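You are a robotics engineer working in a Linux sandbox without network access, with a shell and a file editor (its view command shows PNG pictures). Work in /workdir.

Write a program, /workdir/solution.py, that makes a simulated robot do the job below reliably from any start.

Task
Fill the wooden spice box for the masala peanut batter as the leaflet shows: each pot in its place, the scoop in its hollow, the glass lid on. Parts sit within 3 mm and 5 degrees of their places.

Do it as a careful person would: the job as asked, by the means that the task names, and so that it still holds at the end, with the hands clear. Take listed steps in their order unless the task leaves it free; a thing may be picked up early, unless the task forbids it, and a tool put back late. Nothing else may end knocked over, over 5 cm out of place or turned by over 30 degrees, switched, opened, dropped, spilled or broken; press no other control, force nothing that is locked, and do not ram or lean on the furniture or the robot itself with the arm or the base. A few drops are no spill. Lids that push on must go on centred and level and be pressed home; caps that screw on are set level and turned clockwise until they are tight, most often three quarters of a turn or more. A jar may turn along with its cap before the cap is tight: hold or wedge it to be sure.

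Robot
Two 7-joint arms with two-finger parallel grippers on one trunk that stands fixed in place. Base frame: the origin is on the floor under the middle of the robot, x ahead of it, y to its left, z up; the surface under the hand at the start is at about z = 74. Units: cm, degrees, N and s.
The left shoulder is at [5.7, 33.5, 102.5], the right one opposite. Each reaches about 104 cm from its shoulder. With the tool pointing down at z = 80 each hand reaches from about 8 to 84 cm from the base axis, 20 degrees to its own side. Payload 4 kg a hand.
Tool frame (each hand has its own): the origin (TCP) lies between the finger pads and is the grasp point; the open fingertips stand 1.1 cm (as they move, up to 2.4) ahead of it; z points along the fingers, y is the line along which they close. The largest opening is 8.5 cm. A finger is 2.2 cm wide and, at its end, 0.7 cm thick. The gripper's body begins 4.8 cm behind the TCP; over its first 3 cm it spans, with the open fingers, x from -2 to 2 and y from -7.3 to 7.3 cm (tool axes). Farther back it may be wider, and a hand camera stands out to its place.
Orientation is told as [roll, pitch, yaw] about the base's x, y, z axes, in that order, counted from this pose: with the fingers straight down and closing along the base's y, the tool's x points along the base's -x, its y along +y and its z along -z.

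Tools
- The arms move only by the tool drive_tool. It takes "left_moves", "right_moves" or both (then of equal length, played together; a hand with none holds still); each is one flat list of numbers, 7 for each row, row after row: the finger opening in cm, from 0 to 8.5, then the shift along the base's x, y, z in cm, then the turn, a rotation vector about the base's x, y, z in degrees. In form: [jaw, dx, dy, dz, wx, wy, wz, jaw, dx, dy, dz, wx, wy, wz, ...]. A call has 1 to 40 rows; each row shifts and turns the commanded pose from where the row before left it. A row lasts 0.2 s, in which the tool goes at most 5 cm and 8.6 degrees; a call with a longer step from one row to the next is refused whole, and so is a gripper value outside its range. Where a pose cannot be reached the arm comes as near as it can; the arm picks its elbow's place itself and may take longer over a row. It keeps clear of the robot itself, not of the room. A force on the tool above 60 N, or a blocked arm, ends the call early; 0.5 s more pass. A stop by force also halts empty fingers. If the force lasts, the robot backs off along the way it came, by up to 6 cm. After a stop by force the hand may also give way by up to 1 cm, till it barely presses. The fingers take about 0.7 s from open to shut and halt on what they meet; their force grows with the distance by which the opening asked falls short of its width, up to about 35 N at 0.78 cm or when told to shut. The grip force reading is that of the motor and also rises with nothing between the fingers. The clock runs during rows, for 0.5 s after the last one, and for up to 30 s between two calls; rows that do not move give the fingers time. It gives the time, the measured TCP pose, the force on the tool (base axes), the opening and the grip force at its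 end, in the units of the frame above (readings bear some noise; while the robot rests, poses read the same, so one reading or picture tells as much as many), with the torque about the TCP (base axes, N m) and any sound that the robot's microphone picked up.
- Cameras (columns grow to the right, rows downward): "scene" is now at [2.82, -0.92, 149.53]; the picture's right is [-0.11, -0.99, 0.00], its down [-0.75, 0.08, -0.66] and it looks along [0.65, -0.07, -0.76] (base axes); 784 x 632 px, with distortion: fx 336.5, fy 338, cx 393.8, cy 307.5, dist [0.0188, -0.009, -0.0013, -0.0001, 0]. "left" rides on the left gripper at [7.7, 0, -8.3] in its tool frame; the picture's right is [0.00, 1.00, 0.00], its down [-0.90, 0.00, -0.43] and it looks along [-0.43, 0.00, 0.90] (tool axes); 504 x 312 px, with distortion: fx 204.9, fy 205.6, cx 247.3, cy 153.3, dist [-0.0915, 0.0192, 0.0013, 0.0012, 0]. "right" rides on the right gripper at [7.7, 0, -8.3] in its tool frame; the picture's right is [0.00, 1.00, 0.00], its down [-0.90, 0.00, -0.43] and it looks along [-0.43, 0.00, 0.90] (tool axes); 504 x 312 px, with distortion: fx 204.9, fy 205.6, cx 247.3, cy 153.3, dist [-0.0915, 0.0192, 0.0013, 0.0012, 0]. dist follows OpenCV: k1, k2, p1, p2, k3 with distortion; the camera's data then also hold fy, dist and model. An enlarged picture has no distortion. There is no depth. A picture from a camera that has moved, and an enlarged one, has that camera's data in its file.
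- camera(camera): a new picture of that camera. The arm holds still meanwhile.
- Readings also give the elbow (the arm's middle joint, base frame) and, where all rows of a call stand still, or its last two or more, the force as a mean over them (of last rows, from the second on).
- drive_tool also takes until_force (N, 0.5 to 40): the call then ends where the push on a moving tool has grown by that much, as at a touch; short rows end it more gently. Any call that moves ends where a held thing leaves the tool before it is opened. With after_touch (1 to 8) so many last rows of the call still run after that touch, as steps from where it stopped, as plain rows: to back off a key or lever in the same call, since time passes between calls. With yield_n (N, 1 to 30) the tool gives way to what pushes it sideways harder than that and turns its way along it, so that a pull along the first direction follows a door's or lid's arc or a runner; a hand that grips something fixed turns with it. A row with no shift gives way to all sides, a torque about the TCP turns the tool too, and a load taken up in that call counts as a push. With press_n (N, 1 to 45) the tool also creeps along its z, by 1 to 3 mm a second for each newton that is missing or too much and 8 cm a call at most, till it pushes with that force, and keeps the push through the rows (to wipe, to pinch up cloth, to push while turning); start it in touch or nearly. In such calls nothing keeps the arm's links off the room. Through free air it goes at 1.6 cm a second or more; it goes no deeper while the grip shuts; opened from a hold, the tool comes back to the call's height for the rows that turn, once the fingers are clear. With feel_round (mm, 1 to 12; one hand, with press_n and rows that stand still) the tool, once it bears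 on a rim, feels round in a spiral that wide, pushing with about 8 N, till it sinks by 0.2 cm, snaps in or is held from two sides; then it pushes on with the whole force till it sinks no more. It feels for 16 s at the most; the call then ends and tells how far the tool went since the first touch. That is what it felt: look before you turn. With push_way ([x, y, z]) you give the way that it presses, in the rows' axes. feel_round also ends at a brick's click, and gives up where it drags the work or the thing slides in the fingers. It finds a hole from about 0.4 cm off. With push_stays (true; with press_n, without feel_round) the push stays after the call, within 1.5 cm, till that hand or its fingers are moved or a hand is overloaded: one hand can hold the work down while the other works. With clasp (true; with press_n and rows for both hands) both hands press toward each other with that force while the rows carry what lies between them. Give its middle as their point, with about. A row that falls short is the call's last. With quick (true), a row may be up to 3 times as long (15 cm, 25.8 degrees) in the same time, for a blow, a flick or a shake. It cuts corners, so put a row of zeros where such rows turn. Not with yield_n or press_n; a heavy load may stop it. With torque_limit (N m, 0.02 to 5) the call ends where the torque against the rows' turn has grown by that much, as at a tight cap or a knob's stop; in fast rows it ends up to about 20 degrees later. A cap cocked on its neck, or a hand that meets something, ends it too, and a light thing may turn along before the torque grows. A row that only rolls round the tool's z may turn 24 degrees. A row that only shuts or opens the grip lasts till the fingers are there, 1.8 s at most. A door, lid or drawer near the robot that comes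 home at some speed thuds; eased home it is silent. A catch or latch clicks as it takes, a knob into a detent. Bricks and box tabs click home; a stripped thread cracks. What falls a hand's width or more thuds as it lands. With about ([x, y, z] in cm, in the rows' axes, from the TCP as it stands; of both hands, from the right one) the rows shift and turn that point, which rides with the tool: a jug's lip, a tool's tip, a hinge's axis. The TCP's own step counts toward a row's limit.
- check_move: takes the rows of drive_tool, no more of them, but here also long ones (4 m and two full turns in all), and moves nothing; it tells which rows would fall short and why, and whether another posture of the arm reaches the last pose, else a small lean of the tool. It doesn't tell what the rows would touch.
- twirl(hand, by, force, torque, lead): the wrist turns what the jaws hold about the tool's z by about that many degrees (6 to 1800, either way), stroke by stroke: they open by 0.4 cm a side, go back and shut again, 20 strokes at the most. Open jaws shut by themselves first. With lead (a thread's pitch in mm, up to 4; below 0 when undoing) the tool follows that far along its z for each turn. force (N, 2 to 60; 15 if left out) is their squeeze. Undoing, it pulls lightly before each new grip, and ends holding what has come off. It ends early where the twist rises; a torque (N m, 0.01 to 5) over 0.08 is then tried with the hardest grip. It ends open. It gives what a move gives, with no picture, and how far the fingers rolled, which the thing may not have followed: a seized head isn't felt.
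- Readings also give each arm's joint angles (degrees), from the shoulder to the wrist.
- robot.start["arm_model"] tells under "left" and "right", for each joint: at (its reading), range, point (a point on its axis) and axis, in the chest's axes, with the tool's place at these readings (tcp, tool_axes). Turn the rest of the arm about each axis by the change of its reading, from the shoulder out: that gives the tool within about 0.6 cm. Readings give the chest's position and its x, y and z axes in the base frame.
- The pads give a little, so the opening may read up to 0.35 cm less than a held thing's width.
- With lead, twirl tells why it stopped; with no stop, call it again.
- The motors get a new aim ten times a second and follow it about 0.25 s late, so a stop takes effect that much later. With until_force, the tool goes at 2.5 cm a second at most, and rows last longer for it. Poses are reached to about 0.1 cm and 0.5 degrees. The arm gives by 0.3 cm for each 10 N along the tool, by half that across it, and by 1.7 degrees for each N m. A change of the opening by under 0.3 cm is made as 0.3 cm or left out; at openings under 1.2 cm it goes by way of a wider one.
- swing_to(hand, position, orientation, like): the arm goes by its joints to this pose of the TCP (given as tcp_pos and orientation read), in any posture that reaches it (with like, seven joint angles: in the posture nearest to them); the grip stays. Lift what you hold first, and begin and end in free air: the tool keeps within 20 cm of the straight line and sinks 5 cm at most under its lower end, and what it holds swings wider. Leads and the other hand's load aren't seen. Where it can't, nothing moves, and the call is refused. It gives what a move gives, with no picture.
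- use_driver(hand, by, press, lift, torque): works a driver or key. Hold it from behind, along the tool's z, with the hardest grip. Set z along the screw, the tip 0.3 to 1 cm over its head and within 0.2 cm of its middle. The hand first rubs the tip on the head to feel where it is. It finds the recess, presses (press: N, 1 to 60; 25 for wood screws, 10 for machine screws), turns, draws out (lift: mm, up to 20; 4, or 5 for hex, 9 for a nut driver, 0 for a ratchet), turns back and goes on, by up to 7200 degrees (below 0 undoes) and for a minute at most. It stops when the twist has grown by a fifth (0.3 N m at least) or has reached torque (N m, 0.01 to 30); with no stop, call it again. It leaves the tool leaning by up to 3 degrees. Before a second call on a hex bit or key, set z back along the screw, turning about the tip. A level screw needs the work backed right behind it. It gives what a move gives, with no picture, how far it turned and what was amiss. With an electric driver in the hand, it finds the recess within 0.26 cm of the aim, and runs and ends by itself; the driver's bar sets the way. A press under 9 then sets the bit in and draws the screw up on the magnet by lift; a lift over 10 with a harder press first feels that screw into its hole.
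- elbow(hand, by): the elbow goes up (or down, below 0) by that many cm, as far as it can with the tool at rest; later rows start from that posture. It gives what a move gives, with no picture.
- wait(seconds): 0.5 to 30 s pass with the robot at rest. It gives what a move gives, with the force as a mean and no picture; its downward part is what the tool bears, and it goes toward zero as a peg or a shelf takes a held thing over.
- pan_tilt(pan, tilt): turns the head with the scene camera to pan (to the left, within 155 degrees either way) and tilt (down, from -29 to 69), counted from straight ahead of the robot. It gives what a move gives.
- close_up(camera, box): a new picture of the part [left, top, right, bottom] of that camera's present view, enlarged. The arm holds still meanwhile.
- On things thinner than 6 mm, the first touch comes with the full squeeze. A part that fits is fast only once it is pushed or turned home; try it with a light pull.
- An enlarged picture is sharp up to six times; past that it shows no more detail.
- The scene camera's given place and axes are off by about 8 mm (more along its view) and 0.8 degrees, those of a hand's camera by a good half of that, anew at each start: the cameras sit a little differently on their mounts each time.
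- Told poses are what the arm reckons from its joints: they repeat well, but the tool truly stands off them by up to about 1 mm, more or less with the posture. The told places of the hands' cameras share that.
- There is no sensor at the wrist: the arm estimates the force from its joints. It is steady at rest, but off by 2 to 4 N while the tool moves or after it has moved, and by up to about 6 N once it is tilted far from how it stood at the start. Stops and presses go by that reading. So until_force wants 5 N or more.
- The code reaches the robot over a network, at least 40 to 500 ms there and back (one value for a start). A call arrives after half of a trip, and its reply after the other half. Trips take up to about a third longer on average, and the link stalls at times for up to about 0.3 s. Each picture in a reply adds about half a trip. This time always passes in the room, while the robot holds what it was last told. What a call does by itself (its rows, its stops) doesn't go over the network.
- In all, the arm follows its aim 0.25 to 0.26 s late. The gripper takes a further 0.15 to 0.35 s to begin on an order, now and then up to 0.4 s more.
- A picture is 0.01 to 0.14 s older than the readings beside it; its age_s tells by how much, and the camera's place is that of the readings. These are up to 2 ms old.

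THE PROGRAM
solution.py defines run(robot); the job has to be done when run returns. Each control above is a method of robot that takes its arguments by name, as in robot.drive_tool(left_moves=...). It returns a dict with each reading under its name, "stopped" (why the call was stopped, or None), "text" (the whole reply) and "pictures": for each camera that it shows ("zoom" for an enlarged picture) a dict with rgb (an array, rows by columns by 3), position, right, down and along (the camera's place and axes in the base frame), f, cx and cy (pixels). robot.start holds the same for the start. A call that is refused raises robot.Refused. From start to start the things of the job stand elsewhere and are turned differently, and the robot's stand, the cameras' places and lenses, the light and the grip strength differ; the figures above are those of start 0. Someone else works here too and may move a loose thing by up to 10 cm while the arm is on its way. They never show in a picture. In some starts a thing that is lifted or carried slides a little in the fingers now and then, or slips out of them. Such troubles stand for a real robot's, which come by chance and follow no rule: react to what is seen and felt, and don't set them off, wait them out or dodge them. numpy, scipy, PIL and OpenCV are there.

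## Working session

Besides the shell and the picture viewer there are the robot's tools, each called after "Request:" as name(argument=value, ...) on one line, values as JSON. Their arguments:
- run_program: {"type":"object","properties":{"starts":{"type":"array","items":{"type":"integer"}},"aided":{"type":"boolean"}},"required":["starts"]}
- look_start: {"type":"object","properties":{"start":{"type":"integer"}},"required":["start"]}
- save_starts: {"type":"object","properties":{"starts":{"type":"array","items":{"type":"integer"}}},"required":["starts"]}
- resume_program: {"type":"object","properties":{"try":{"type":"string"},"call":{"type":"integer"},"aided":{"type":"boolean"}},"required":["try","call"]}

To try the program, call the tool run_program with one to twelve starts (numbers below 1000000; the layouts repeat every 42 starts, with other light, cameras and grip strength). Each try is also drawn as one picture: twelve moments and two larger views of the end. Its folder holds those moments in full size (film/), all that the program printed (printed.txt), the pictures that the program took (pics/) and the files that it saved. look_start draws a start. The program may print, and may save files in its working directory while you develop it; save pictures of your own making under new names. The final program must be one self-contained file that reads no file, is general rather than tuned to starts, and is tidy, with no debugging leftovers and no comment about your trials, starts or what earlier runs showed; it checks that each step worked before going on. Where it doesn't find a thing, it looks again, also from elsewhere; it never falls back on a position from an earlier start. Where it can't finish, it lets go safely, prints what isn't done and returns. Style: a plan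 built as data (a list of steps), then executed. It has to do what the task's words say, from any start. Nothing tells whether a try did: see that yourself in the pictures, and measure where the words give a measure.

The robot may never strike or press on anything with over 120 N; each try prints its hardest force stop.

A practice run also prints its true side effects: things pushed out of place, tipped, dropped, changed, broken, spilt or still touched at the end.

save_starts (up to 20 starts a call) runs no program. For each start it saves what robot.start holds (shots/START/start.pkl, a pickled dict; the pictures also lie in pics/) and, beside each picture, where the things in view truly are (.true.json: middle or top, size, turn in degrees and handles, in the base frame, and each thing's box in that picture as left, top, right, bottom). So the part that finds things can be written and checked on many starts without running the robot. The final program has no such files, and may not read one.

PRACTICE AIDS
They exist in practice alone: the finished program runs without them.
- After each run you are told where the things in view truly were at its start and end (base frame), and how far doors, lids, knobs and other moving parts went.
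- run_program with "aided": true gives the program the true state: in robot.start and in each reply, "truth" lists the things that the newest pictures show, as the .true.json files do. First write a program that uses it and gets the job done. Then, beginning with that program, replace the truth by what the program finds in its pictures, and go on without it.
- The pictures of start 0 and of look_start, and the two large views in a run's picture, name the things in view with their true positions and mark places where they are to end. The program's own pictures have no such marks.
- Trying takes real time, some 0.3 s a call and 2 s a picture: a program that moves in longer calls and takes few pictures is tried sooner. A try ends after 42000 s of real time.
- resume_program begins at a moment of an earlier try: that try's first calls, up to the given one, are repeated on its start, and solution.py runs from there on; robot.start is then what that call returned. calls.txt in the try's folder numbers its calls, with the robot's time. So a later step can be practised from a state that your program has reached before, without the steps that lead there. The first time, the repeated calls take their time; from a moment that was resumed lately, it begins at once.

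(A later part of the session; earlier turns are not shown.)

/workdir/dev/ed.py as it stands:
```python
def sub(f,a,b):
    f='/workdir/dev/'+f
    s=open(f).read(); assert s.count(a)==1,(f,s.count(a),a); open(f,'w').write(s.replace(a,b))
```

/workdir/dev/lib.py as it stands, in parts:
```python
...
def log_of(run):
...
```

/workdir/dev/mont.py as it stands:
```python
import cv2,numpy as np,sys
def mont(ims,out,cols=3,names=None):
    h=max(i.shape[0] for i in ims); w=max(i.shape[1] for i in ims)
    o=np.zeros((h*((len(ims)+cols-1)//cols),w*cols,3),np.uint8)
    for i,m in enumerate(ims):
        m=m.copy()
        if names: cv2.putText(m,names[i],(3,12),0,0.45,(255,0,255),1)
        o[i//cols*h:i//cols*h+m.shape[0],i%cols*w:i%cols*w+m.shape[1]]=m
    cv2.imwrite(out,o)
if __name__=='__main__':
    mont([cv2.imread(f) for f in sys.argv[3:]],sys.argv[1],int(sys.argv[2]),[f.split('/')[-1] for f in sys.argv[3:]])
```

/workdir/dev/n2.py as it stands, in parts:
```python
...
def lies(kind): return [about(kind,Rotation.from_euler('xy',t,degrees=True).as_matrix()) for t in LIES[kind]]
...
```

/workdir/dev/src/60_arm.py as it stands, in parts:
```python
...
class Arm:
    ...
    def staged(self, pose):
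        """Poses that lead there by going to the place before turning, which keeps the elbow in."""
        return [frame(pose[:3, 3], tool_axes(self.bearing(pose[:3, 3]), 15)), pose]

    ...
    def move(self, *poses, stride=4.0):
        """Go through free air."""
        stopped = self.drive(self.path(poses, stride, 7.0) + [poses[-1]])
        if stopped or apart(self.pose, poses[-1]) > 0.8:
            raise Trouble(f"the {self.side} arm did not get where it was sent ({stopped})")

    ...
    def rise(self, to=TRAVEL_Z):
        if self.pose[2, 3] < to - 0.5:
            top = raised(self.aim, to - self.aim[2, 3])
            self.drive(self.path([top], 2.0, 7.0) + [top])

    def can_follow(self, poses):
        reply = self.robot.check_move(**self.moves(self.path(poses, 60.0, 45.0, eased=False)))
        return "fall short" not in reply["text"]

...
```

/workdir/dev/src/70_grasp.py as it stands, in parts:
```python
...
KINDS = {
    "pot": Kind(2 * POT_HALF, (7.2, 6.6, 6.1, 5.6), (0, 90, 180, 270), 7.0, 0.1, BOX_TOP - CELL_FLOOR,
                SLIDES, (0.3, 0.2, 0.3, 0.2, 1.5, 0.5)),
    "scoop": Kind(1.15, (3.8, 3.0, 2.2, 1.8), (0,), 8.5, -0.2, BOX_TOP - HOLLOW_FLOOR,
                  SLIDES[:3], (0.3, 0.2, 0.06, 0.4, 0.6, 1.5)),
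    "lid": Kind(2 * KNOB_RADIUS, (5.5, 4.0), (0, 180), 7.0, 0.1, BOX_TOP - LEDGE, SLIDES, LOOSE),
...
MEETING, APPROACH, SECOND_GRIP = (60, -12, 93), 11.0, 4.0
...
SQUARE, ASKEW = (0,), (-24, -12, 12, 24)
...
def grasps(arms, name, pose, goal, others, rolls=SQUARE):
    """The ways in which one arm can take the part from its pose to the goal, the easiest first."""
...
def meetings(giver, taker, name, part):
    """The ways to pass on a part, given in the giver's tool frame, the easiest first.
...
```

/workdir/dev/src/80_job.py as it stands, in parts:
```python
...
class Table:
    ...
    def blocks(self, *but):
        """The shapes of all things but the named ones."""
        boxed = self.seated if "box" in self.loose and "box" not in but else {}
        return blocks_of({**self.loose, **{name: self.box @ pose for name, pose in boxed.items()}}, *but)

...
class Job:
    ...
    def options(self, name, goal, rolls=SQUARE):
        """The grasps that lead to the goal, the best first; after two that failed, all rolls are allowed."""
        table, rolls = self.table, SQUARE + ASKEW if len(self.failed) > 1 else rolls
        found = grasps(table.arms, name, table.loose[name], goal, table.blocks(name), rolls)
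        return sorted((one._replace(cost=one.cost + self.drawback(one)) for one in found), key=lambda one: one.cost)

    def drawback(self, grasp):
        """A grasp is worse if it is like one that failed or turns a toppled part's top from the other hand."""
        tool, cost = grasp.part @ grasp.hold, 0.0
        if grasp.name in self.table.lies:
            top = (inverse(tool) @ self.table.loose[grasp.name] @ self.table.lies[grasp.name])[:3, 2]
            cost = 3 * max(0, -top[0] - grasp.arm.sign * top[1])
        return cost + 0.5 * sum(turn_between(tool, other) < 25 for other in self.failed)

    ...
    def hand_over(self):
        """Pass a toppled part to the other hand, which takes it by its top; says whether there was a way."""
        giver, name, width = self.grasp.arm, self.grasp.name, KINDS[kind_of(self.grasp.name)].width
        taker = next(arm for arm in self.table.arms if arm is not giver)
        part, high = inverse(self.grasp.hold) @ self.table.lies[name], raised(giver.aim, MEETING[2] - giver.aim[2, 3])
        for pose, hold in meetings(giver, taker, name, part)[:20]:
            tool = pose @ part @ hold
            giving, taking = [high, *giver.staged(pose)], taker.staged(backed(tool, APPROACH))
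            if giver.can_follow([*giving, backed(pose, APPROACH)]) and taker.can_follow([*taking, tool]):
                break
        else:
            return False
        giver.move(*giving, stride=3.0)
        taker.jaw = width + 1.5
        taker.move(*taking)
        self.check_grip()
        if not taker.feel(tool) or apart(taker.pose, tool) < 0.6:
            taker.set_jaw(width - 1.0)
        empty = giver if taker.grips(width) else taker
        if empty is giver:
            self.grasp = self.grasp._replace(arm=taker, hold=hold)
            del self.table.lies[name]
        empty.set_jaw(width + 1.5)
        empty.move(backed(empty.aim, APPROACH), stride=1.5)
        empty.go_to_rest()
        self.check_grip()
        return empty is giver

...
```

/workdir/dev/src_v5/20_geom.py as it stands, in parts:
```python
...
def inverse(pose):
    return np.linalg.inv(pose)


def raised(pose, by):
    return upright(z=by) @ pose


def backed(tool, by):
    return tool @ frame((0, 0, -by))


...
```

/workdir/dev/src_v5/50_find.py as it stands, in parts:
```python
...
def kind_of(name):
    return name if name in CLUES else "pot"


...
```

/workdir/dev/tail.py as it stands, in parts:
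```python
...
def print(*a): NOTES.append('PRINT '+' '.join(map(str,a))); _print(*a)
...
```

```bash
cd /workdir/runs; grep -B14 "hand over False" 021_start56/notes.txt | grep -v "merit\|PIC" | cut -c1-250 | head -70
```

```text
712 check left hand would fall short: row 2, 3, 4, 5 (row 2: the arm would meet the other arm; short by 4.5 cm and 5.0 degrees; another posture of the arm reaches the last pose)
714 check left hand would fall short: row 2, 3, 4 (row 2: the arm would meet the other arm; short by 4.7 cm and 5.0 degrees; another posture of the arm reaches the last pose)
716 check left hand would fall short: row 2, 3 (row 2: the arm would meet the other arm; short by 6.3 cm and 7.0 degrees; another posture of the arm reaches the last pose)
718 check left hand would fall short: row 2, 3 (row 2: the arm would meet the other arm; short by 5.3 cm and 6.0 degrees; another posture of the arm reaches the last pose)
720 check left hand would fall short: row 2, 3, 4, 5 (row 2: the arm would meet the other arm; short by 6.5 cm and 7.0 degrees; another posture of the arm reaches the last pose)
722 check left hand would fall short: row 2, 3, 4, 5 (row 2: the arm would meet the other arm; short by 6.6 cm and 7.0 degrees; another posture of the arm reaches the last pose)
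724 check left hand would fall short: row 2, 3, 4 (row 2: the arm would meet the other arm; short by 2.9 cm and 3.0 degrees; another posture of the arm reaches the last pose)
726 check left hand would fall short: row 2, 3 (row 2: the arm would meet the other arm; short by 5.5 cm and 6.0 degrees; another posture of the arm reaches the last pose)
728 check left hand would fall short: row 2, 3 (row 2: the arm would meet the other arm; short by 4.8 cm and 6.0 degrees; another posture of the arm reaches the last pose)
730 check left hand would fall short: row 2, 3, 4 (row 2: the arm would meet the other arm; short by 5.1 cm and 6.0 degrees; another posture of the arm reaches the last pose)
732 check left hand would fall short: row 2, 3, 4 (row 2: the arm would meet the other arm; short by 6.2 cm and 7.0 degrees; another posture of the arm reaches the last pose)
734 check left hand would fall short: row 2 (row 2: the arm would meet the other arm; short by 2.2 cm and 2.0 degrees; another posture of the arm reaches the last pose)
736 check left hand would fall short: row 2, 3, 4 (row 2: the arm would meet the other arm; short by 6.3 cm and 7.0 degrees; another posture of the arm reaches the last pose)
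738 check left hand would fall short: row 2, 3 (row 2: the arm would meet the other arm; short by 4.1 cm and 4.0 degrees; another posture of the arm reaches the last pose)
PRINT    hand over False
--
784 check left hand would fall short: row 2, 3, 4, 5 (row 2: the arm would meet the other arm; short by 17.0 cm and 18.0 degrees; no clear posture reaches the last pose from here; it does with the tool turned b
786 check left hand would fall short: row 2, 3, 4, 5 (row 2: the arm would meet the other arm; short by 15.7 cm and 17.0 degrees; no clear posture reaches the last pose from here; it does with the tool turned b
788 check left hand would fall short: row 2, 3, 4, 5 (row 2: the arm would meet the other arm; short by 16.8 cm and 18.0 degrees; no clear posture reaches the last pose from here; it does with the tool turned b
790 check left hand would fall short: row 2, 3, 4, 5 (row 2: the arm would meet the other arm; short by 16.6 cm and 18.0 degrees; no clear posture reaches the last pose from here; it does with the tool turned b
792 check left hand would fall short: row 2, 3, 4, 5 (row 2: the arm would meet the other arm; short by 16.2 cm and 17.0 degrees; no clear posture reaches the last pose from here; it does with the tool turned b
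794 check left hand would fall short: row 2, 3, 4, 5 (row 2: the arm would meet the other arm; short by 17.6 cm and 18.0 degrees; no clear posture reaches the last pose from here; it does with the tool turned b
796 check left hand would fall short: row 2, 3, 4, 5 (row 2: the arm would meet the other arm; short by 18.7 cm and 19.0 degrees; no clear posture reaches the last pose from here; it does with the tool turned b
798 check left hand would fall short: row 2, 3, 4, 5 (row 2: the arm would meet the other arm; short by 16.7 cm and 18.0 degrees; no clear posture reaches the last pose from here; it does with the tool turned b
800 check left hand would fall short: row 2, 3, 4, 5 (row 2: the arm would meet the other arm; short by 16.2 cm and 17.0 degrees; another posture of the arm reaches the last pose)
802 check left hand would fall short: row 2, 3, 4, 5 (row 2: the arm would meet the other arm; short by 18.9 cm and 20.0 degrees; no clear posture reaches the last pose from here; it does with the tool turned b
804 check left hand would fall short: row 2, 3, 4, 5 (row 2: the arm would meet the other arm; short by 17.7 cm and 19.0 degrees; no clear posture reaches the last pose from here; it does with the tool turned b
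806 check left hand would fall short: row 2, 3, 4, 5 (row 2: the arm would meet the other arm; short by 17.1 cm and 18.0 degrees; no clear posture reaches the last pose from here)
808 check left hand would fall short: row 2, 3, 4, 5 (row 2: the arm would meet the other arm; short by 18.1 cm and 20.0 degrees; no clear posture reaches the last pose from here; it does with the tool turned b
810 check left hand would fall short: row 2, 3, 4, 5 (row 2: the arm would meet the other arm; short by 17.5 cm and 19.0 degrees; no clear posture reaches the last pose from here; it does with the tool turned b
PRINT    hand over False
--
854 check left hand would fall short: row 1, 2, 3, 4, 5 (row 1: the arm would meet the other arm; short by 3.2 cm and 3.0 degrees; another posture of the arm reaches the last pose)
856 check left hand would fall short: row 1, 2, 3, 4, 5 (row 1: the arm would meet the other arm; short by 2.6 cm and 3.0 degrees; no clear posture reaches the last pose from here; it does with the tool turned 
858 check left hand would fall short: row 1, 2, 3, 4, 5 (row 1: the arm would meet the other arm; short by 3.2 cm and 3.0 degrees; no clear posture reaches the last pose from here; it does with the tool turned 
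860 check left hand would fall short: row 1, 2, 3, 4, 5 (row 1: the arm would meet the other arm; short by 3.2 cm and 4.0 degrees; another posture of the arm reaches the last pose)
862 check left hand would fall short: row 1, 2, 3, 4, 5 (row 1: the arm would meet the other arm; short by 2.4 cm and 3.0 degrees; no clear posture reaches the last pose from here; it does with the tool turned 
864 check left hand would fall short: row 1, 2, 3, 4, 5 (row 1: the arm would meet the other arm; short by 3.2 cm and 3.0 degrees; another posture of the arm reaches the last pose)
866 check left hand would fall short: row 1, 2, 3, 4, 5 (row 1: the arm would meet the other arm; short by 3.8 cm and 4.0 degrees; another posture of the arm reaches the last pose)
868 check left hand would fall short: row 1, 2, 3, 4, 5 (row 1: the arm would meet the other arm; short by 2.7 cm and 3.0 degrees; no clear posture reaches the last pose from here; it does with the tool turned 
870 check left hand would fall short: row 1, 2, 3, 4, 5 (row 1: the arm would meet the other arm; short by 2.3 cm and 2.0 degrees; another posture of the arm reaches the last pose)
872 check left hand would fall short: row 1, 2, 3, 4, 5 (row 1: the arm would meet the other arm; short by 4.4 cm and 5.0 degrees; no clear posture reaches the last pose from here; it does with the tool turned 
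874 check left hand would fall short: row 1, 2, 3, 4, 5 (row 1: the arm would meet the other arm; short by 3.3 cm and 3.0 degrees; another posture of the arm reaches the last pose)
876 check left hand would fall short: row 1, 2, 3, 4, 5 (row 1: the arm would meet the other arm; short by 2.9 cm and 3.0 degrees; another posture of the arm reaches the last pose)
878 check left hand would fall short: row 1, 2, 3, 4, 5 (row 1: the arm would meet the other arm; short by 2.8 cm and 3.0 degrees; no clear posture reaches the last pose from here; it does with the tool turned 
880 check left hand would fall short: row 1, 2, 3, 4, 5 (row 1: the arm would meet the other arm; short by 3.2 cm and 4.0 degrees; no clear posture reaches the last pose from here; it does with the tool turned 
PRINT    hand over False
--
926 check left hand would fall short: row 2, 3, 4, 5 (row 2: the arm would meet the other arm; short by 16.3 cm and 17.0 degrees; no clear posture reaches the last pose from here; it does with the tool turned b
928 check left hand would fall short: row 2, 3, 4, 5 (row 2: the arm would meet the other arm; short by 15.7 cm and 17.0 degrees; no clear posture reaches the last pose from here; it does with the tool turned b
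930 check left hand would fall short: row 2, 3, 4, 5 (row 2: the arm would meet the other arm; short by 16.6 cm and 18.0 degrees; no clear posture reaches the last pose from here; it does with the tool turned b
932 check left hand would fall short: row 2, 3, 4, 5 (row 2: the arm would meet the other arm; short by 16.7 cm and 18.0 degrees; no clear posture reaches the last pose from here; it does with the tool turned b
934 check left hand would fall short: row 2, 3, 4, 5 (row 2: the arm would meet the other arm; short by 15.7 cm and 17.0 degrees; another posture of the arm reaches the last pose)
936 check left hand would fall short: row 2, 3, 4, 5 (row 2: the arm would meet the other arm; short by 16.7 cm and 17.0 degrees; another posture of the arm reaches the last pose)
938 check left hand would fall short: row 2, 3, 4, 5 (row 2: the arm would meet the other arm; short by 17.4 cm and 18.0 degrees; another posture of the arm reaches the last pose)
940 check left hand would fall short: row 2, 3, 4, 5 (row 2: the arm would meet the other arm; short by 16.0 cm and 17.0 degrees; another posture of the arm reaches the last pose)
942 check left hand would fall short: row 2, 3, 4, 5 (row 2: the arm would meet the other arm; short by 15.5 cm and 16.0 degrees; another posture of the arm reaches the last pose)
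944 check left hand would fall short: row 2, 3, 4, 5 (row 2: the arm would meet the other arm; short by 18.5 cm and 20.0 degrees; no clear posture reaches the last pose from here; it does with the tool turned b
946 check left hand would fall short: row 2, 3, 4, 5 (row 2: the arm would meet the other arm; short by 16.7 cm and 18.0 degrees; no clear posture reaches the last pose from here; it does with the tool turned b
948 check left hand would fall short: row 2, 3, 4, 5 (row 2: the arm would meet the other arm; short by 16.0 cm and 17.0 degrees; another posture of the arm reaches the last pose)
950 check left hand would fall short: row 2, 3, 4, 5 (row 2: the arm would meet the other arm; short by 16.2 cm and 19.0 degrees; no clear posture reaches the last pose from here; it does with the tool turned b
952 check left hand would fall short: row 2, 3, 4, 5 (row 2: the arm would meet the other arm; short by 16.8 cm and 18.0 degrees; no clear posture reaches the last pose from here; it does with the tool turned b
PRINT    hand over False
```

```bash
cd /workdir/runs && grep -B10 "hand over False" 021_start49/notes.txt 021_start103/notes.txt 021_start60/notes.txt -h | grep -v "merit\|PIC" | cut -c1-250 | head -60; grep -c "hand over True" 021*/notes.txt; grep -h "PRINT" 021_start56/notes.txt | head -24 | cut -c1-200
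```

```text
271 check left hand would fall short: row 2, 3, 4 (row 2: the arm would meet the other arm; short by 21.3 cm and 24.0 degrees; no clear posture reaches the last pose from here; it does with the tool turned by [
273 check left hand would fall short: row 2, 3, 4 (row 2: the arm would meet the other arm; short by 22.0 cm and 26.0 degrees; no clear posture reaches the last pose from here; it does with the tool turned by [
275 check left hand would fall short: row 2, 3, 4, 5 (row 2: the arm would meet the other arm; short by 19.3 cm and 21.0 degrees; no clear posture reaches the last pose from here; it does with the tool turned b
277 check left hand would fall short: row 2, 3, 4, 5 (row 2: the arm would meet the other arm; short by 19.0 cm and 22.0 degrees; no clear posture reaches the last pose from here; it does with the tool turned b
279 check left hand would fall short: row 2, 3, 4, 5 (row 2: the arm would meet the other arm; short by 20.3 cm and 21.0 degrees; no clear posture reaches the last pose from here; it does with the tool turned b
281 check left hand would fall short: row 2, 3, 4, 5 (row 2: the arm would meet the other arm; short by 20.1 cm and 21.0 degrees; no clear posture reaches the last pose from here; it does with the tool turned b
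283 check left hand would fall short: row 2, 3, 4 (row 2: the arm would meet the other arm; short by 20.7 cm and 24.0 degrees; no clear posture reaches the last pose from here; it does with the tool turned by [
285 check left hand would fall short: row 2, 3, 4 (row 2: the arm would meet the other arm; short by 22.8 cm and 26.0 degrees; no clear posture reaches the last pose from here; it does with the tool turned by [
287 check left hand would fall short: row 2, 3, 4, 5 (row 2: the arm would meet the other arm; short by 18.7 cm and 20.0 degrees; no clear posture reaches the last pose from here; it does with the tool turned b
289 check left hand would fall short: row 2, 3, 4 (row 2: the arm would meet the other arm; short by 19.7 cm and 22.0 degrees; no clear posture reaches the last pose from here; it does with the tool turned by [
PRINT    hand over False
--
517 check left hand would fall short: row 2, 3, 4 (row 2: the arm would meet the other arm; short by 23.6 cm and 28.0 degrees; no clear posture reaches the last pose from here; it does with the tool turned by [
519 check left hand would fall short: row 2, 3, 4 (row 2: the arm would meet the other arm; short by 24.2 cm and 28.0 degrees; another posture of the arm reaches the last pose)
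521 check left hand would fall short: row 2, 3, 4, 5 (row 2: the arm would meet the other arm; short by 25.6 cm and 27.0 degrees; no clear posture reaches the last pose from here; it does with the tool turned b
523 check left hand would fall short: row 2, 3, 4, 5 (row 2: the arm would meet the other arm; short by 21.1 cm and 24.0 degrees; no clear posture reaches the last pose from here; it does with the tool turned b
525 check left hand would fall short: row 2, 3, 4, 5 (row 2: the arm would meet the other arm; short by 23.0 cm and 25.0 degrees; no clear posture reaches the last pose from here; it does with the tool turned b
527 check left hand would fall short: row 2, 3, 4, 5 (row 2: the arm would meet the other arm; short by 22.8 cm and 24.0 degrees; no clear posture reaches the last pose from here; it does with the tool turned b
529 check left hand would fall short: row 2, 3, 4 (row 2: the arm would meet the other arm; short by 23.1 cm and 27.0 degrees; no clear posture reaches the last pose from here; it does with the tool turned by [
531 check left hand would fall short: row 2, 3, 4 (row 2: the arm would meet the other arm; short by 24.9 cm and 28.0 degrees; another posture of the arm reaches the last pose)
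533 check left hand would fall short: row 2, 3, 4, 5 (row 2: the arm would meet the other arm; short by 21.8 cm and 24.0 degrees; no clear posture reaches the last pose from here; it does with the tool turned b
535 check left hand would fall short: row 2, 3, 4 (row 2: the arm would meet the other arm; short by 21.4 cm and 24.0 degrees; no clear posture reaches the last pose from here; it does with the tool turned by [
PRINT    hand over False
--
587 check left hand would fall short: row 2, 3, 4, 5 (row 2: the arm would meet the other arm; short by 9.6 cm and 11.0 degrees; no clear posture reaches the last pose from here; it does with the tool turned by
589 check left hand would fall short: row 2, 3, 4, 5 (row 2: the arm would meet the other arm; short by 9.2 cm and 10.0 degrees; no clear posture reaches the last pose from here; it does with the tool turned by
591 check left hand would fall short: row 2, 3, 4, 5 (row 2: the arm would meet the other arm; short by 10.2 cm and 11.0 degrees; no clear posture reaches the last pose from here; it does with the tool turned b
593 check left hand would fall short: row 2, 3, 4, 5 (row 2: the arm would meet the other arm; short by 10.9 cm and 11.0 degrees; no clear posture reaches the last pose from here)
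595 check left hand would fall short: row 2, 3, 4, 5 (row 2: the arm would meet the other arm; short by 9.7 cm and 10.0 degrees; no clear posture reaches the last pose from here; it does with the tool turned by
597 check left hand would fall short: row 2, 3, 4, 5 (row 2: the arm would meet the other arm; short by 9.6 cm and 10.0 degrees; no clear posture reaches the last pose from here)
599 check left hand would fall short: row 2, 3, 4, 5 (row 2: the arm would meet the other arm; short by 10.5 cm and 11.0 degrees; no clear posture reaches the last pose from here)
601 check left hand would fall short: row 2, 3, 4, 5 (row 2: the arm would meet the other arm; short by 9.6 cm and 10.0 degrees; no clear posture reaches the last pose from here)
603 check left hand would fall short: row 2, 3, 4, 5 (row 2: the arm would meet the other arm; short by 10.9 cm and 11.0 degrees; no clear posture reaches the last pose from here)
605 check left hand would fall short: row 2, 3, 4, 5 (row 2: the arm would meet the other arm; short by 9.8 cm and 10.0 degrees; no clear posture reaches the last pose from here)
PRINT    hand over False
--
107 drive r 16 move<reach_for<relay 214.7 [79.35, -26.68, 85.12] [-41.4, -5.7, 122.3] E [-42.3, 127.4] w 6.09 0.0 F [-3.9, 0.6, -1.3]  
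110 drive r 2 move<reach_for<relay 216.1 [79.34, -26.68, 85.09] [-41.4, -5.6, 122.3] E [-42.3, 127.4] w 5.61 0.0 F [-4.0, 0.6, -1.4]  
111 drive r 16 feel<descend<take 219.9 [80.12, -20.97, 81.27] [-41.4, -5.6, 122.3] E [-39.59, 124.9] w 5.61 0.1 F [-1.7, -1.1, -1.4]  
113 drive r 3 set_jaw<take<relay 221.9 [80.1, -20.99, 81.27] [-41.4, -5.7, 122.8] E [-39.71, 124.89] w 5.0 43.8 F [-2.9, -1.1, -1.0]  
114 drive r 6 move<take<relay 223.8 [80.09, -20.93, 85.63] [-41.4, -5.6, 122.8] E [-38.29, 127.59] w 5.0 43.9 F [-3.7, 0.6, -1.3]  
PRINT    hand over False
021_start103/notes.txt:2
021_start49/notes.txt:5
021_start56/notes.txt:2
021_start60/notes.txt:4
PRINT red: CHAOS row 9
PRINT white: CHAOS row 1
PRINT green: CHAOS row 1
PRINT green: the green is not where it seemed to be
PRINT green: the green is nowhere to be seen
PRINT green: the green is nowhere to be seen
PRINT green: the green is nowhere to be seen
PRINT blue: CHAOS row 2
PRINT yellow: CHAOS row 1
PRINT yellow: the fingers met something on the way down
PRINT yellow: the fingers met something on the way down
PRINT yellow: the fingers met something on the way down
PRINT    hand over True
PRINT black: CHAOS row 6
PRINT    hand over True
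PRINT pink: CHAOS row 10
PRINT purple: CHAOS row 11
PRINT orange: CHAOS row 8
PRINT    hand over False
PRINT orange: it is not upright yet
PRINT    hand over False
PRINT orange: it is not upright yet
PRINT    hand over False
PRINT orange: it is not upright yet
```

```bash
cd /workdir/runs && for d in $(ls -d 0*/); do if [ -f $d/notes.txt ] && ! grep -q CHAOS $d/notes.txt; then grep -H "left the tool" $d/notes.txt | grep -v PRINT | cut -c1-175; grep -H "PRINT.*\(slipped\|turned in\)" $d/notes.txt | cut -c1-150; fi; done; for d in $(ls -d 0*/); do if [ -f $d/notes.txt ] && ! grep -q CHAOS $d/notes.txt; then echo -n "$d "; fi; done; echo; grep -B6 "did not get it" 021_start49/notes.txt | cut -c1-200
```

```text
012_start10//notes.txt:108 drive l 7 move<take 229.2 [76.66, 18.99, 87.48] [0.0, 44.9, -143.6] w 3.81 0.1 F [-1.4, -1.0, -1.3] stopped in row 7 (left hand): the held thing lef
012_start45//notes.txt:108 drive l 14 move<insert 201.9 [76.26, 10.04, 87.64] [0.0, 30.1, -161.9] w 3.84 0.3 F [0.1, 0.9, -0.9] stopped in row 6 (left hand): the held thing le
012_start45//notes.txt:218 drive r 10 move<insert 364.3 [65.47, -5.79, 87.67] [-0.3, 15.1, -177.6] w 3.81 0.0 F [1.7, -0.3, -1.3] stopped in row 6 (right hand): the held thing
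012_start48//notes.txt:266 drive l 19 feel<set_down<relay 502.2 [63.76, 21.19, 83.79] [-0.1, 20.1, -135.1] w 0.0 33.4 F [0.1, -0.7, 1.1] stopped in row 5 (left hand): the held
012_start63//notes.txt:72 drive l 13 move<set_down<relay 158.0 [68.76, 11.04, 87.68] [0.3, 20.2, 172.5] w 3.85 0.1 F [0.1, -0.6, -0.6] stopped in row 9 (left hand): the held t
013_start45//notes.txt:213 drive r 10 move<insert 340.4 [65.71, -3.34, 87.67] [0.0, 15.1, -176.5] w 3.81 0.0 F [0.5, -0.1, -0.1] stopped in row 5 (right hand): the held thing 
020_start54//notes.txt:153 drive r 7 move<take 278.8 [63.8, 27.71, 87.6] [-0.5, 40.1, -165.6] E [-0.49, 120.91] w 3.83 0.0 F [-1.6, -3.1, 0.9] stopped in row 6 (right hand): t
020_start54//notes.txt:241 drive r 7 move<take 450.2 [58.08, -36.1, 87.0] [0.1, 9.9, -88.4] E [-50.8, 130.91] w 3.83 0.1 F [0.5, -2.3, 2.3] stopped in row 6 (right hand): the 
020_start66//notes.txt:223 drive l 7 move<take 439.0 [72.3, 19.62, 86.7] [-0.2, 29.8, 87.3] E [47.09, 114.11] w 3.8 0.0 F [-1.1, -0.2, 1.4] stopped in row 5 (left hand): the h
008_start42/ 008_start44/ 009_start84/ 009_start85/ 009_start86/ 009_start87/ 009_start88/ 009_start89/ 009_start90/ 009_start91/ 009_start92/ 009_start93/ 009_start94/ 009_start95/ 010_start44/ 010_start52/ 011_start44/ 011_start52/ 012_start10/ 012_start43/ 012_start45/ 012_start47/ 012_start48/ 012_start63/ 013_start10/ 013_start43/ 013_start45/ 013_start48/ 020_start105/ 020_start54/ 020_start58/ 020_start61/ 020_start66/ 020_start98/ 
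      merit scoop 1.85 [52.41, 11.01, 74.0, -0.0, -0.0, -82.6]
950 drive l 5 move<reach_for<relay 1577.5 [52.51, 10.39, 85.94] [-0.1, 24.9, -82.5] E [11.69, 129.1] w 3.79 0.1 F [0.0, 0.1, -0.5]  
951 drive l 19 feel<descend<take 1581.9 [52.63, 10.43, 77.48] [0.1, 24.9, -82.4] E [9.81, 125.1] w 3.88 1.4 F [0.5, -0.4, 3.3]  
952 PIC 277 left scoop take<relay
      merit scoop 1.66 [52.38, 11.08, 74.0, -0.0, 0.0, -85.17]
953 drive l 3 set_jaw<take<relay 1588.4 [52.63, 10.41, 77.52] [0.1, 25.2, -83.2] E [9.7, 125.0] w 2.2 24.2 F [0.9, 0.2, 5.2]  
PRINT scoop: the fingers did not get it
```

```bash
cd /workdir/dev && cat > e5.py <<'EOF'
from ed import sub
sub('src/80_job.py','''        part, high = inverse(self.grasp.hold) @ self.table.lies[name], raised(giver.aim, MEETING[2] - giver.aim[2, 3])
        for pose, hold in meetings(giver, taker, name, part)[:20]:
            tool = pose @ part @ hold
            giving, taking = [high, *giver.staged(pose)], taker.staged(backed(tool, APPROACH))
            if giver.can_follow([*giving, backed(pose, APPROACH)]) and taker.can_follow([*taking, tool]):
                break
        else:
            return False
        giver.move(*giving, stride=3.0)
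        taker.jaw = width + 1.5
        taker.move(*taking)
''','''        part = inverse(self.grasp.hold) @ self.table.lies[name]
        giver.rise(MEETING[2])
        for pose, hold in meetings(giver, taker, name, part)[:10]:
            tool = pose @ part @ hold
            if giver.can_follow([*giver.staged(pose), backed(pose, APPROACH)]):
                giver.move(*giver.staged(pose), stride=3.0)
                if taker.can_follow([*taker.staged(backed(tool, APPROACH)), tool]):
                    break
        else:
            return False
        taker.jaw = width + 1.5
        taker.move(*taker.staged(backed(tool, APPROACH)))
''')
sub('src/80_job.py','''        """The grasps that lead to the goal, the best first; after two that failed, all rolls are allowed."""
        table, rolls = self.table, SQUARE + ASKEW if len(self.failed) > 1 else rolls
        found = grasps(table.arms, name, table.loose[name], goal, table.blocks(name), rolls)
        return sorted((one._replace(cost=one.cost + self.drawback(one)) for one in found), key=lambda one: one.cost)
''','''        """The grasps that lead to the goal, the best first. Failures bring in other openings and all rolls."""
        table, jaws, failures = self.table, KINDS[kind_of(name)].jaws, len(self.failed)
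        found = [one._replace(cost=one.cost + self.drawback(one), jaw=min(one.jaw, jaws[failures % len(jaws)]))
                 for one in grasps(table.arms, name, table.loose[name], goal, table.blocks(name),
                                   SQUARE + ASKEW if failures > 1 else rolls)]
        return sorted(found, key=lambda one: one.cost)
''')
EOF
python e5.py; ./build.sh chaos.py; grep -B3 "PRINT yellow: the fingers met" ../runs/021_start56/notes.txt | grep -v "merit\|PIC" | cut -c1-200; grep "PIC.*yellow \(reach_for\|examine\)" ../runs/021_start56/notes.txt | head -14
```

```text
1762 ../solution.py
310 drive r 2 move<reach_for<relay 496.6 [60.53, -53.06, 87.16] [-0.1, 20.1, 96.3] E [-33.52, 133.41] w 6.07 0.1 F [0.4, 0.8, 1.8]  
311 drive r 16 feel<descend<take 500.5 [60.53, -53.04, 81.1] [-0.6, 20.1, 96.8] E [-33.41, 130.79] w 6.11 0.0 F [-0.6, -0.2, 3.2] stopped in row 16 (right hand): the force on the tool changed by as mu
PRINT yellow: the fingers met something on the way down
--
335 drive r 2 move<reach_for<relay 534.2 [60.5, -52.92, 87.11] [-0.4, 25.1, 97.1] E [-31.18, 133.31] w 6.11 0.1 F [0.7, 0.5, 1.1]  
336 drive r 16 feel<descend<take 538.0 [60.5, -52.88, 81.17] [-0.3, 24.9, 97.1] E [-30.8, 130.41] w 6.11 0.1 F [-0.1, 0.3, 3.1] stopped in row 16 (right hand): the force on the tool changed by as mu 
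PRINT yellow: the fingers met something on the way down
--
360 drive r 2 move<reach_for<relay 582.0 [60.52, -52.95, 87.18] [0.0, 25.0, 97.9] E [-31.31, 133.41] w 6.07 0.1 F [1.2, 1.5, 0.7]  
361 drive r 16 feel<descend<take 585.9 [60.5, -52.93, 81.17] [-0.4, 25.1, 97.3] E [-30.81, 130.39] w 6.11 0.0 F [-0.1, 0.4, 4.6] stopped in row 16 (right hand): the force on the tool changed by as mu 
PRINT yellow: the fingers met something on the way down
279 PIC 115 right yellow reach_for
290 PIC 117 right yellow examine<_ex
292 PIC 118 zoom yellow examine<_ex
294 PIC 119 zoom yellow examine<_ex
296 PIC 120 zoom yellow examine<_ex
298 PIC 121 zoom yellow examine<_ex
308 PIC 127 right yellow reach_for<relay
315 PIC 128 right yellow examine<_ex
317 PIC 129 zoom yellow examine<_ex
319 PIC 130 zoom yellow examine<_ex
321 PIC 131 zoom yellow examine<_ex
323 PIC 132 zoom yellow examine<_ex
333 PIC 138 right yellow reach_for<relay
340 PIC 139 right yellow examine<_ex
```

Request:
run_program(starts=[49,56], aided=true)

```text
start 49: the program ran to its end; ended at 1226 s after 706 calls; force stops 0; side effects: none; picture: runs/022_start49/film.png
truly, at the start (base frame, cm): wooden spice box middle [73.2, -7.7, 75.6], turned -94.0 degrees; red chilli pot middle [57.7, 27.3, 77.3], turned -94.0 degrees; white salt pot middle [65.1, 13.2, 77.3], turned -44.0 degrees; green mint pot middle [59.2, -34.4, 77.3], turned -102.0 degrees; blue cumin pot middle [80.0, 23.2, 77.3], turned -99.0 degrees; yellow turmeric pot middle [61.3, -55.3, 76.5], turned 40.0 degrees; black pepper pot middle [70.6, 27.4, 77.3], turned 123.0 degrees; pink rock salt pot middle [58.4, -43.8, 77.3], turned -33.0 degrees; purple carom pot middle [82.1, 11.2, 77.3], turned -91.0 degrees; orange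 chaat pot middle [73.2, 19.7, 77.3], turned -93.0 degrees; wooden scoop middle [51.3, 13.5, 74.8], turned -103.0 degrees; glass lid middle [74.1, -36.0, 78.0], turned 0.0 degrees; lid tray middle [69.7, -36.0, 74.7], turned -90.0 degrees; spice tray middle [70.2, 19.7, 74.7], turned -91.0 degrees
truly, at the end (base frame, cm): wooden spice box middle [73.2, -7.7, 75.6], turned -94.0 degrees; red chilli pot middle [82.3, -1.6, 77.1], turned -4.0 degrees; white salt pot middle [81.9, -8.3, 77.1], turned -94.0 degrees; green mint pot middle [81.4, -15.0, 77.1], turned -94.0 degrees; blue cumin pot middle [75.6, -1.0, 77.1], turned 86.0 degrees; yellow turmeric pot middle [75.1, -7.8, 77.1], turned -3.0 degrees; black pepper pot middle [74.6, -14.5, 77.1], turned 176.0 degrees; pink rock salt pot middle [68.8, -0.5, 77.1], turned -4.0 degrees; purple carom pot middle [68.2, -7.2, 77.1], turned -94.0 degrees; orange chaat pot middle [67.7, -14.1, 77.1], turned -94.0 degrees; wooden scoop middle [63.7, -7.0, 77.4], turned -95.0 degrees; glass lid middle [73.2, -7.7, 79.2], turned 86.0 degrees; lid tray middle [69.7, -36.1, 74.7], turned -90.0 degrees
red: CHAOS row 5
   examine red true [67.0, 21.7, 77.2] 148.0 tilt 90 | got ([67.1, 21.4, 77.3], 57, 90, True)
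   hand over True
   examine red true [59.5, 18.1, 77.3] 45.0 tilt 0 | got ([59.5, 18.1, 77.3], 45, 0, False)
white: CHAOS row 1
   examine white true [68.8, 8.7, 77.6] -59.0 tilt 7 | got ([68.8, 8.5, 77.7], 30, 7, False)
green: CHAOS row 4
   examine green true [68.5, -27.4, 81.4] -148.0 tilt 0 | got ([68.5, -27.5, 81.5], 32, 0, False)
blue: CHAOS row 5
   examine blue true [70.9, 8.9, 77.3] -99.0 tilt 180 | got ([70.7, 8.8, 77.4], 80, 180, True)
   hand over True
   examine blue true [68.5, -27.4, 81.4] 32.0 tilt 0 | got ([68.4, -27.5, 81.5], -148, 0, False)
yellow: CHAOS row 5
   examine yellow true [67.1, -39.5, 81.5] 26.0 tilt 1 | got ([67.1, -39.5, 81.5], 27, 0, False)
black: CHAOS row 2
   examine black true [65.1, 25.7, 77.2] 167.0 tilt 90 | got ([65.1, 25.4, 77.2], -6, 90, True)
   hand over True
   examine black true [68.3, -27.6, 81.4] -148.0 tilt 0 | got ([68.3, -27.6, 81.5], 33, 0, False)
pink: CHAOS row 0
   examine pink true [59.5, -39.2, 77.3] -30.0 tilt 0 | got ([59.5, -39.3, 77.4], 60, 0, False)
purple: CHAOS row 5
   examine purple true [72.6, -4.2, 82.0] -82.0 tilt 41 | got False
purple: the purple is not where it seemed to be
   examine purple true [72.6, -4.2, 82.0] -82.0 tilt 41 | got False
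purple: the purple is not where it seemed to be
   examine purple true [72.6, -4.2, 82.0] -82.0 tilt 41 | got ([72.6, -4.5, 82.0], 2, 41, False)
orange: CHAOS row 8
   examine orange true [69.7, -2.6, 82.1] -96.0 tilt 0 | got ([69.7, -2.8, 82.0], 85, 0, False)
scoop: CHAOS row 7
   examine scoop true [62.7, -5.7, 78.0] -96.0 tilt 0 | got ([62.6, -5.9, 78.1], -97, 0, False)
lid: CHAOS row 4
   examine lid true [73.8, -28.2, 80.8] 25.0 tilt 10 | got ([73.7, -28.3, 80.8], 116, 11, False)
bad []
wall 78.0 elbow 53.19 leant 0 calls 706 clock 1226.1 cpu 182 feels 4 aligns 1

start 56: the program ran to its end; ended at 2189 s after 1254 calls; force stops 0; side effects: none; picture: runs/022_start56/film.png
truly, at the start (base frame, cm): wooden spice box middle [73.6, -17.3, 75.6], turned -90.0 degrees; red chilli pot middle [78.9, 19.3, 77.3], turned 10.0 degrees; white salt pot middle [78.7, -0.2, 77.3], turned -119.0 degrees; green mint pot middle [57.7, -37.6, 77.3], turned -89.0 degrees; blue cumin pot middle [77.7, 9.8, 77.3], turned 9.0 degrees; yellow turmeric pot middle [57.7, -54.4, 77.3], turned -93.0 degrees; black pepper pot middle [72.9, 30.5, 76.5], turned 11.0 degrees; pink rock salt pot middle [57.7, -46.0, 77.3], turned -88.0 degrees; purple carom pot middle [58.2, 8.9, 77.3], turned 147.0 degrees; orange chaat pot middle [71.3, 9.7, 77.3], turned -90.0 degrees; wooden scoop middle [55.2, -18.4, 74.8], turned -94.0 degrees; glass lid middle [74.1, -46.0, 78.0], turned 0.0 degrees; spice tray middle [68.3, 9.6, 74.7], turned -88.0 degrees; lid tray middle [69.7, -46.0, 74.7], turned -90.0 degrees
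truly, at the end (base frame, cm): wooden spice box middle [72.9, -15.2, 76.3], turned -95.0 degrees; red chilli pot middle [56.7, 17.5, 77.3], turned 180.0 degrees; white salt pot middle [81.4, -16.1, 77.8], turned 175.0 degrees; green mint pot middle [80.9, -22.9, 77.3], turned 175.0 degrees; blue cumin pot middle [75.3, -8.7, 78.3], turned -7.0 degrees; yellow turmeric pot middle [74.6, -15.5, 77.8], turned -5.0 degrees; black pepper pot middle [74.5, -22.9, 79.3], turned 8.0 degrees; pink rock salt pot middle [68.5, -8.1, 78.3], turned 174.0 degrees; purple carom pot middle [67.9, -14.9, 77.8], turned 174.0 degrees; orange chaat pot middle [67.3, -21.6, 77.3], turned -96.0 degrees; wooden scoop middle [63.3, -14.6, 78.1], turned -95.0 degrees; glass lid middle [74.0, -45.7, 78.0], turned 4.0 degrees; lid tray middle [69.8, -46.0, 74.7], turned -90.0 degrees
  hand over True
   examine green true [64.9, 1.4, 77.3] -180.0 tilt 0 | got ([64.8, 1.5, 77.3], -90, 0, False)
blue: CHAOS row 8
   examine blue true [75.6, -9.0, 80.2] -2.0 tilt 21 | got ([75.6, -8.9, 80.3], -2, 21, False)
yellow: CHAOS row 10
   examine yellow true [63.4, -29.2, 76.4] 3.0 tilt 90 | got ([63.4, -29.1, 76.4], 3, 90, True)
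   hand over False
   examine yellow true [65.6, 2.1, 77.2] 90.0 tilt 90 | got ([65.5, 2.2, 77.2], 0, 90, True)
yellow: it is not upright yet
   hand over True
   examine yellow true [65.0, 1.5, 77.3] 0.0 tilt 0 | got ([64.9, 1.6, 77.3], 0, 0, False)
   examine black true [72.9, 30.5, 76.5] 11.0 tilt 0 | got ([72.8, 30.6, 76.5], 11, 0, False)
black: CHAOS row 9
   examine black true [74.7, -22.6, 79.4] 6.0 tilt 49 | got False
black: the black is not where it seemed to be
   examine black true [74.7, -22.6, 79.4] 6.0 tilt 49 | got False
black: the black is not where it seemed to be
   examine black true [74.7, -22.6, 79.4] 6.0 tilt 49 | got False
black: the black is not where it seemed to be
   examine black true [74.7, -22.6, 79.4] 6.0 tilt 49 | got ([58.1, 9.5, 77.3], 58, 6, False)
   examine black true [74.7, -22.6, 79.4] 6.0 tilt 49 | got False
black: the black is not where it seemed to be
pink: CHAOS row 1
   examine pink true [55.9, -32.7, 77.8] -130.0 tilt 90 | got ([55.9, -32.6, 77.8], 50, 90, True)
   hand over True
   examine pink true [64.8, 1.6, 77.3] -180.0 tilt 0 | got ([64.7, 1.7, 77.3], 0, 0, False)
purple: CHAOS row 4
   examine purple true [65.2, 1.1, 77.2] 176.0 tilt 90 | got ([65.1, 1.2, 77.2], 86, 90, True)
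   hand over True
   examine purple true [57.5, 0.4, 77.3] 180.0 tilt 0 | got ([57.4, 0.5, 77.3], 90, 0, False)
orange: CHAOS row 3
   examine orange true [70.5, -0.6, 77.3] -62.0 tilt 0 | got ([70.4, -0.5, 77.4], 28, 0, False)
scoop: CHAOS row 1
   examine scoop true [58.1, -17.7, 74.8] -87.0 tilt 0 | got ([58.0, -17.6, 74.9], -88, 0, False)
lid: CHAOS row 2
   examine lid true [74.1, -40.4, 78.7] 16.0 tilt 2 | got ([74.0, -40.3, 78.6], 106, 3, False)
lid: it can't be made out in the fingers
   examine lid true [73.7, -46.3, 78.0] -1.0 tilt 0 | got ([73.7, -46.1, 78.0], -91, 0, False)
lid: the box is not where it was
lid: something is in the way where it was to be set down
   examine lid true [74.0, -45.9, 78.0] 2.0 tilt 0 | got ([74.0, -45.7, 78.0], -88, 0, False)
lid: it does not go home
bad ['red', 'black', 'lid']
wall 65.5 elbow 46.12 leant 0 calls 1254 clock 2188.8 cpu 359 feels 65 aligns 23
```

```bash
cd /workdir/runs; head -30 022_start56/printed.txt | cut -c1-200; cd ../dev; python - <<'EOF'
from lib import *
L=log_of('022_start56'); last=None
for i,e in enumerate(L):
    t=e['truth'].get('box')
    if t and (t['centre'],t['yaw'],t['tilt'])!=last: last=(t['centre'],t['yaw'],t['tilt']); print(i,e['call'],e['name'],e['tag'],last)
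EOF
```

```text
red: CHAOS row 9
   examine red true [82.1, -10.5, 78.1] 0.0 tilt 47 | got ([82.1, -10.4, 78.1], 0, 47, False)
   examine red true [82.1, -10.5, 78.1] 0.0 tilt 47 | got ([82.1, -10.3, 78.1], 0, 46, False)
red: the box is not where it was
   examine red true [66.5, 1.5, 77.3] 0.0 tilt 0 | got ([66.5, 1.6, 77.3], 0, 0, False)
red: something is in the way over its place
   examine red true [56.6, 17.5, 77.3] 0.0 tilt 0 | got ([56.6, 17.6, 77.3], 0, 0, False)
red: it does not go home
   examine red true [56.6, 17.5, 77.3] -90.0 tilt 0 | got ([56.6, 17.6, 77.3], 0, 0, False)
red: something is in the way over its place
   examine red true [56.7, 17.5, 77.3] 180.0 tilt 0 | got ([56.7, 17.6, 77.3], 0, 0, False)
white: CHAOS row 5
   examine white true [81.8, -8.7, 80.6] -131.0 tilt 43 | got ([81.9, -8.6, 80.7], 49, 42, True)
   hand over True
   examine white true [66.4, 1.6, 77.3] -180.0 tilt 0 | got ([66.3, 1.7, 77.4], 0, 0, False)
white: it is not between the fingers
   examine white true [71.8, -0.3, 77.3] -175.0 tilt 0 | got ([71.7, -0.2, 77.4], 5, 0, False)
white: it does not go home
   examine white true [66.9, 1.9, 77.3] 180.0 tilt 0 | got ([66.9, 2.0, 77.4], 0, 0, False)
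green: CHAOS row 11
   examine green true [73.1, -28.6, 76.4] -10.0 tilt 90 | got ([73.1, -28.4, 76.5], 79, 90, True)
   hand over True
   examine green true [64.9, 1.4, 77.3] -180.0 tilt 0 | got ([64.8, 1.5, 77.3], -90, 0, False)
blue: CHAOS row 8
   examine blue true [75.6, -9.0, 80.2] -2.0 tilt 21 | got ([75.6, -8.9, 80.3], -2, 21, False)
yellow: CHAOS row 10
   examine yellow true [63.4, -29.2, 76.4] 3.0 tilt 90 | got ([63.4, -29.1, 76.4], 3, 90, True)
   hand over False
   examine yellow true [65.6, 2.1, 77.2] 90.0 tilt 90 | got ([65.5, 2.2, 77.2], 0, 90, True)
yellow: it is not upright yet
0 0 None start ([73.6, -17.3, 75.6], -90.0, 0)
38 85 red reach_for ([72.5, -14.1, 76.4], -92.0, 4)
67 168 red align<insert<_chaos_insert ([72.5, -14.2, 76.4], -92.0, 4)
69 175 red align<insert<_chaos_insert ([72.4, -14.4, 76.3], -92.0, 4)
71 182 red align<insert<_chaos_insert ([72.6, -14.3, 76.3], -92.0, 4)
73 189 red align<insert<_chaos_insert ([72.7, -14.4, 76.3], -93.0, 4)
75 202 red examine<_ex ([72.7, -14.5, 76.3], -93.0, 4)
84 231 white examine<_ex ([72.8, -14.5, 76.3], -93.0, 4)
103 295 white examine<_ex ([72.7, -14.6, 76.3], -94.0, 4)
119 343 white align<insert<_chaos_insert ([72.8, -14.6, 76.3], -94.0, 4)
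121 350 white align<insert<_chaos_insert ([72.7, -14.7, 76.3], -94.0, 4)
123 357 white align<insert<_chaos_insert ([72.7, -14.8, 76.3], -94.0, 4)
125 364 white align<insert<_chaos_insert ([72.9, -14.7, 76.3], -94.0, 4)
129 386 white examine<_ex ([72.9, -15.0, 76.3], -95.0, 4)
140 418 white align<insert<_chaos_insert ([72.9, -14.9, 76.3], -95.0, 4)
142 427 white is_home ([72.9, -15.0, 76.3], -95.0, 4)
171 530 blue examine<_ex ([72.9, -15.0, 76.3], -94.0, 4)
182 564 blue is_home ([72.9, -14.9, 76.3], -95.0, 4)
292 877 pink examine<_ex ([72.9, -15.0, 76.3], -95.0, 4)
396 1224 lid align<insert<_chaos_insert ([72.9, -15.1, 76.3], -95.0, 4)
```

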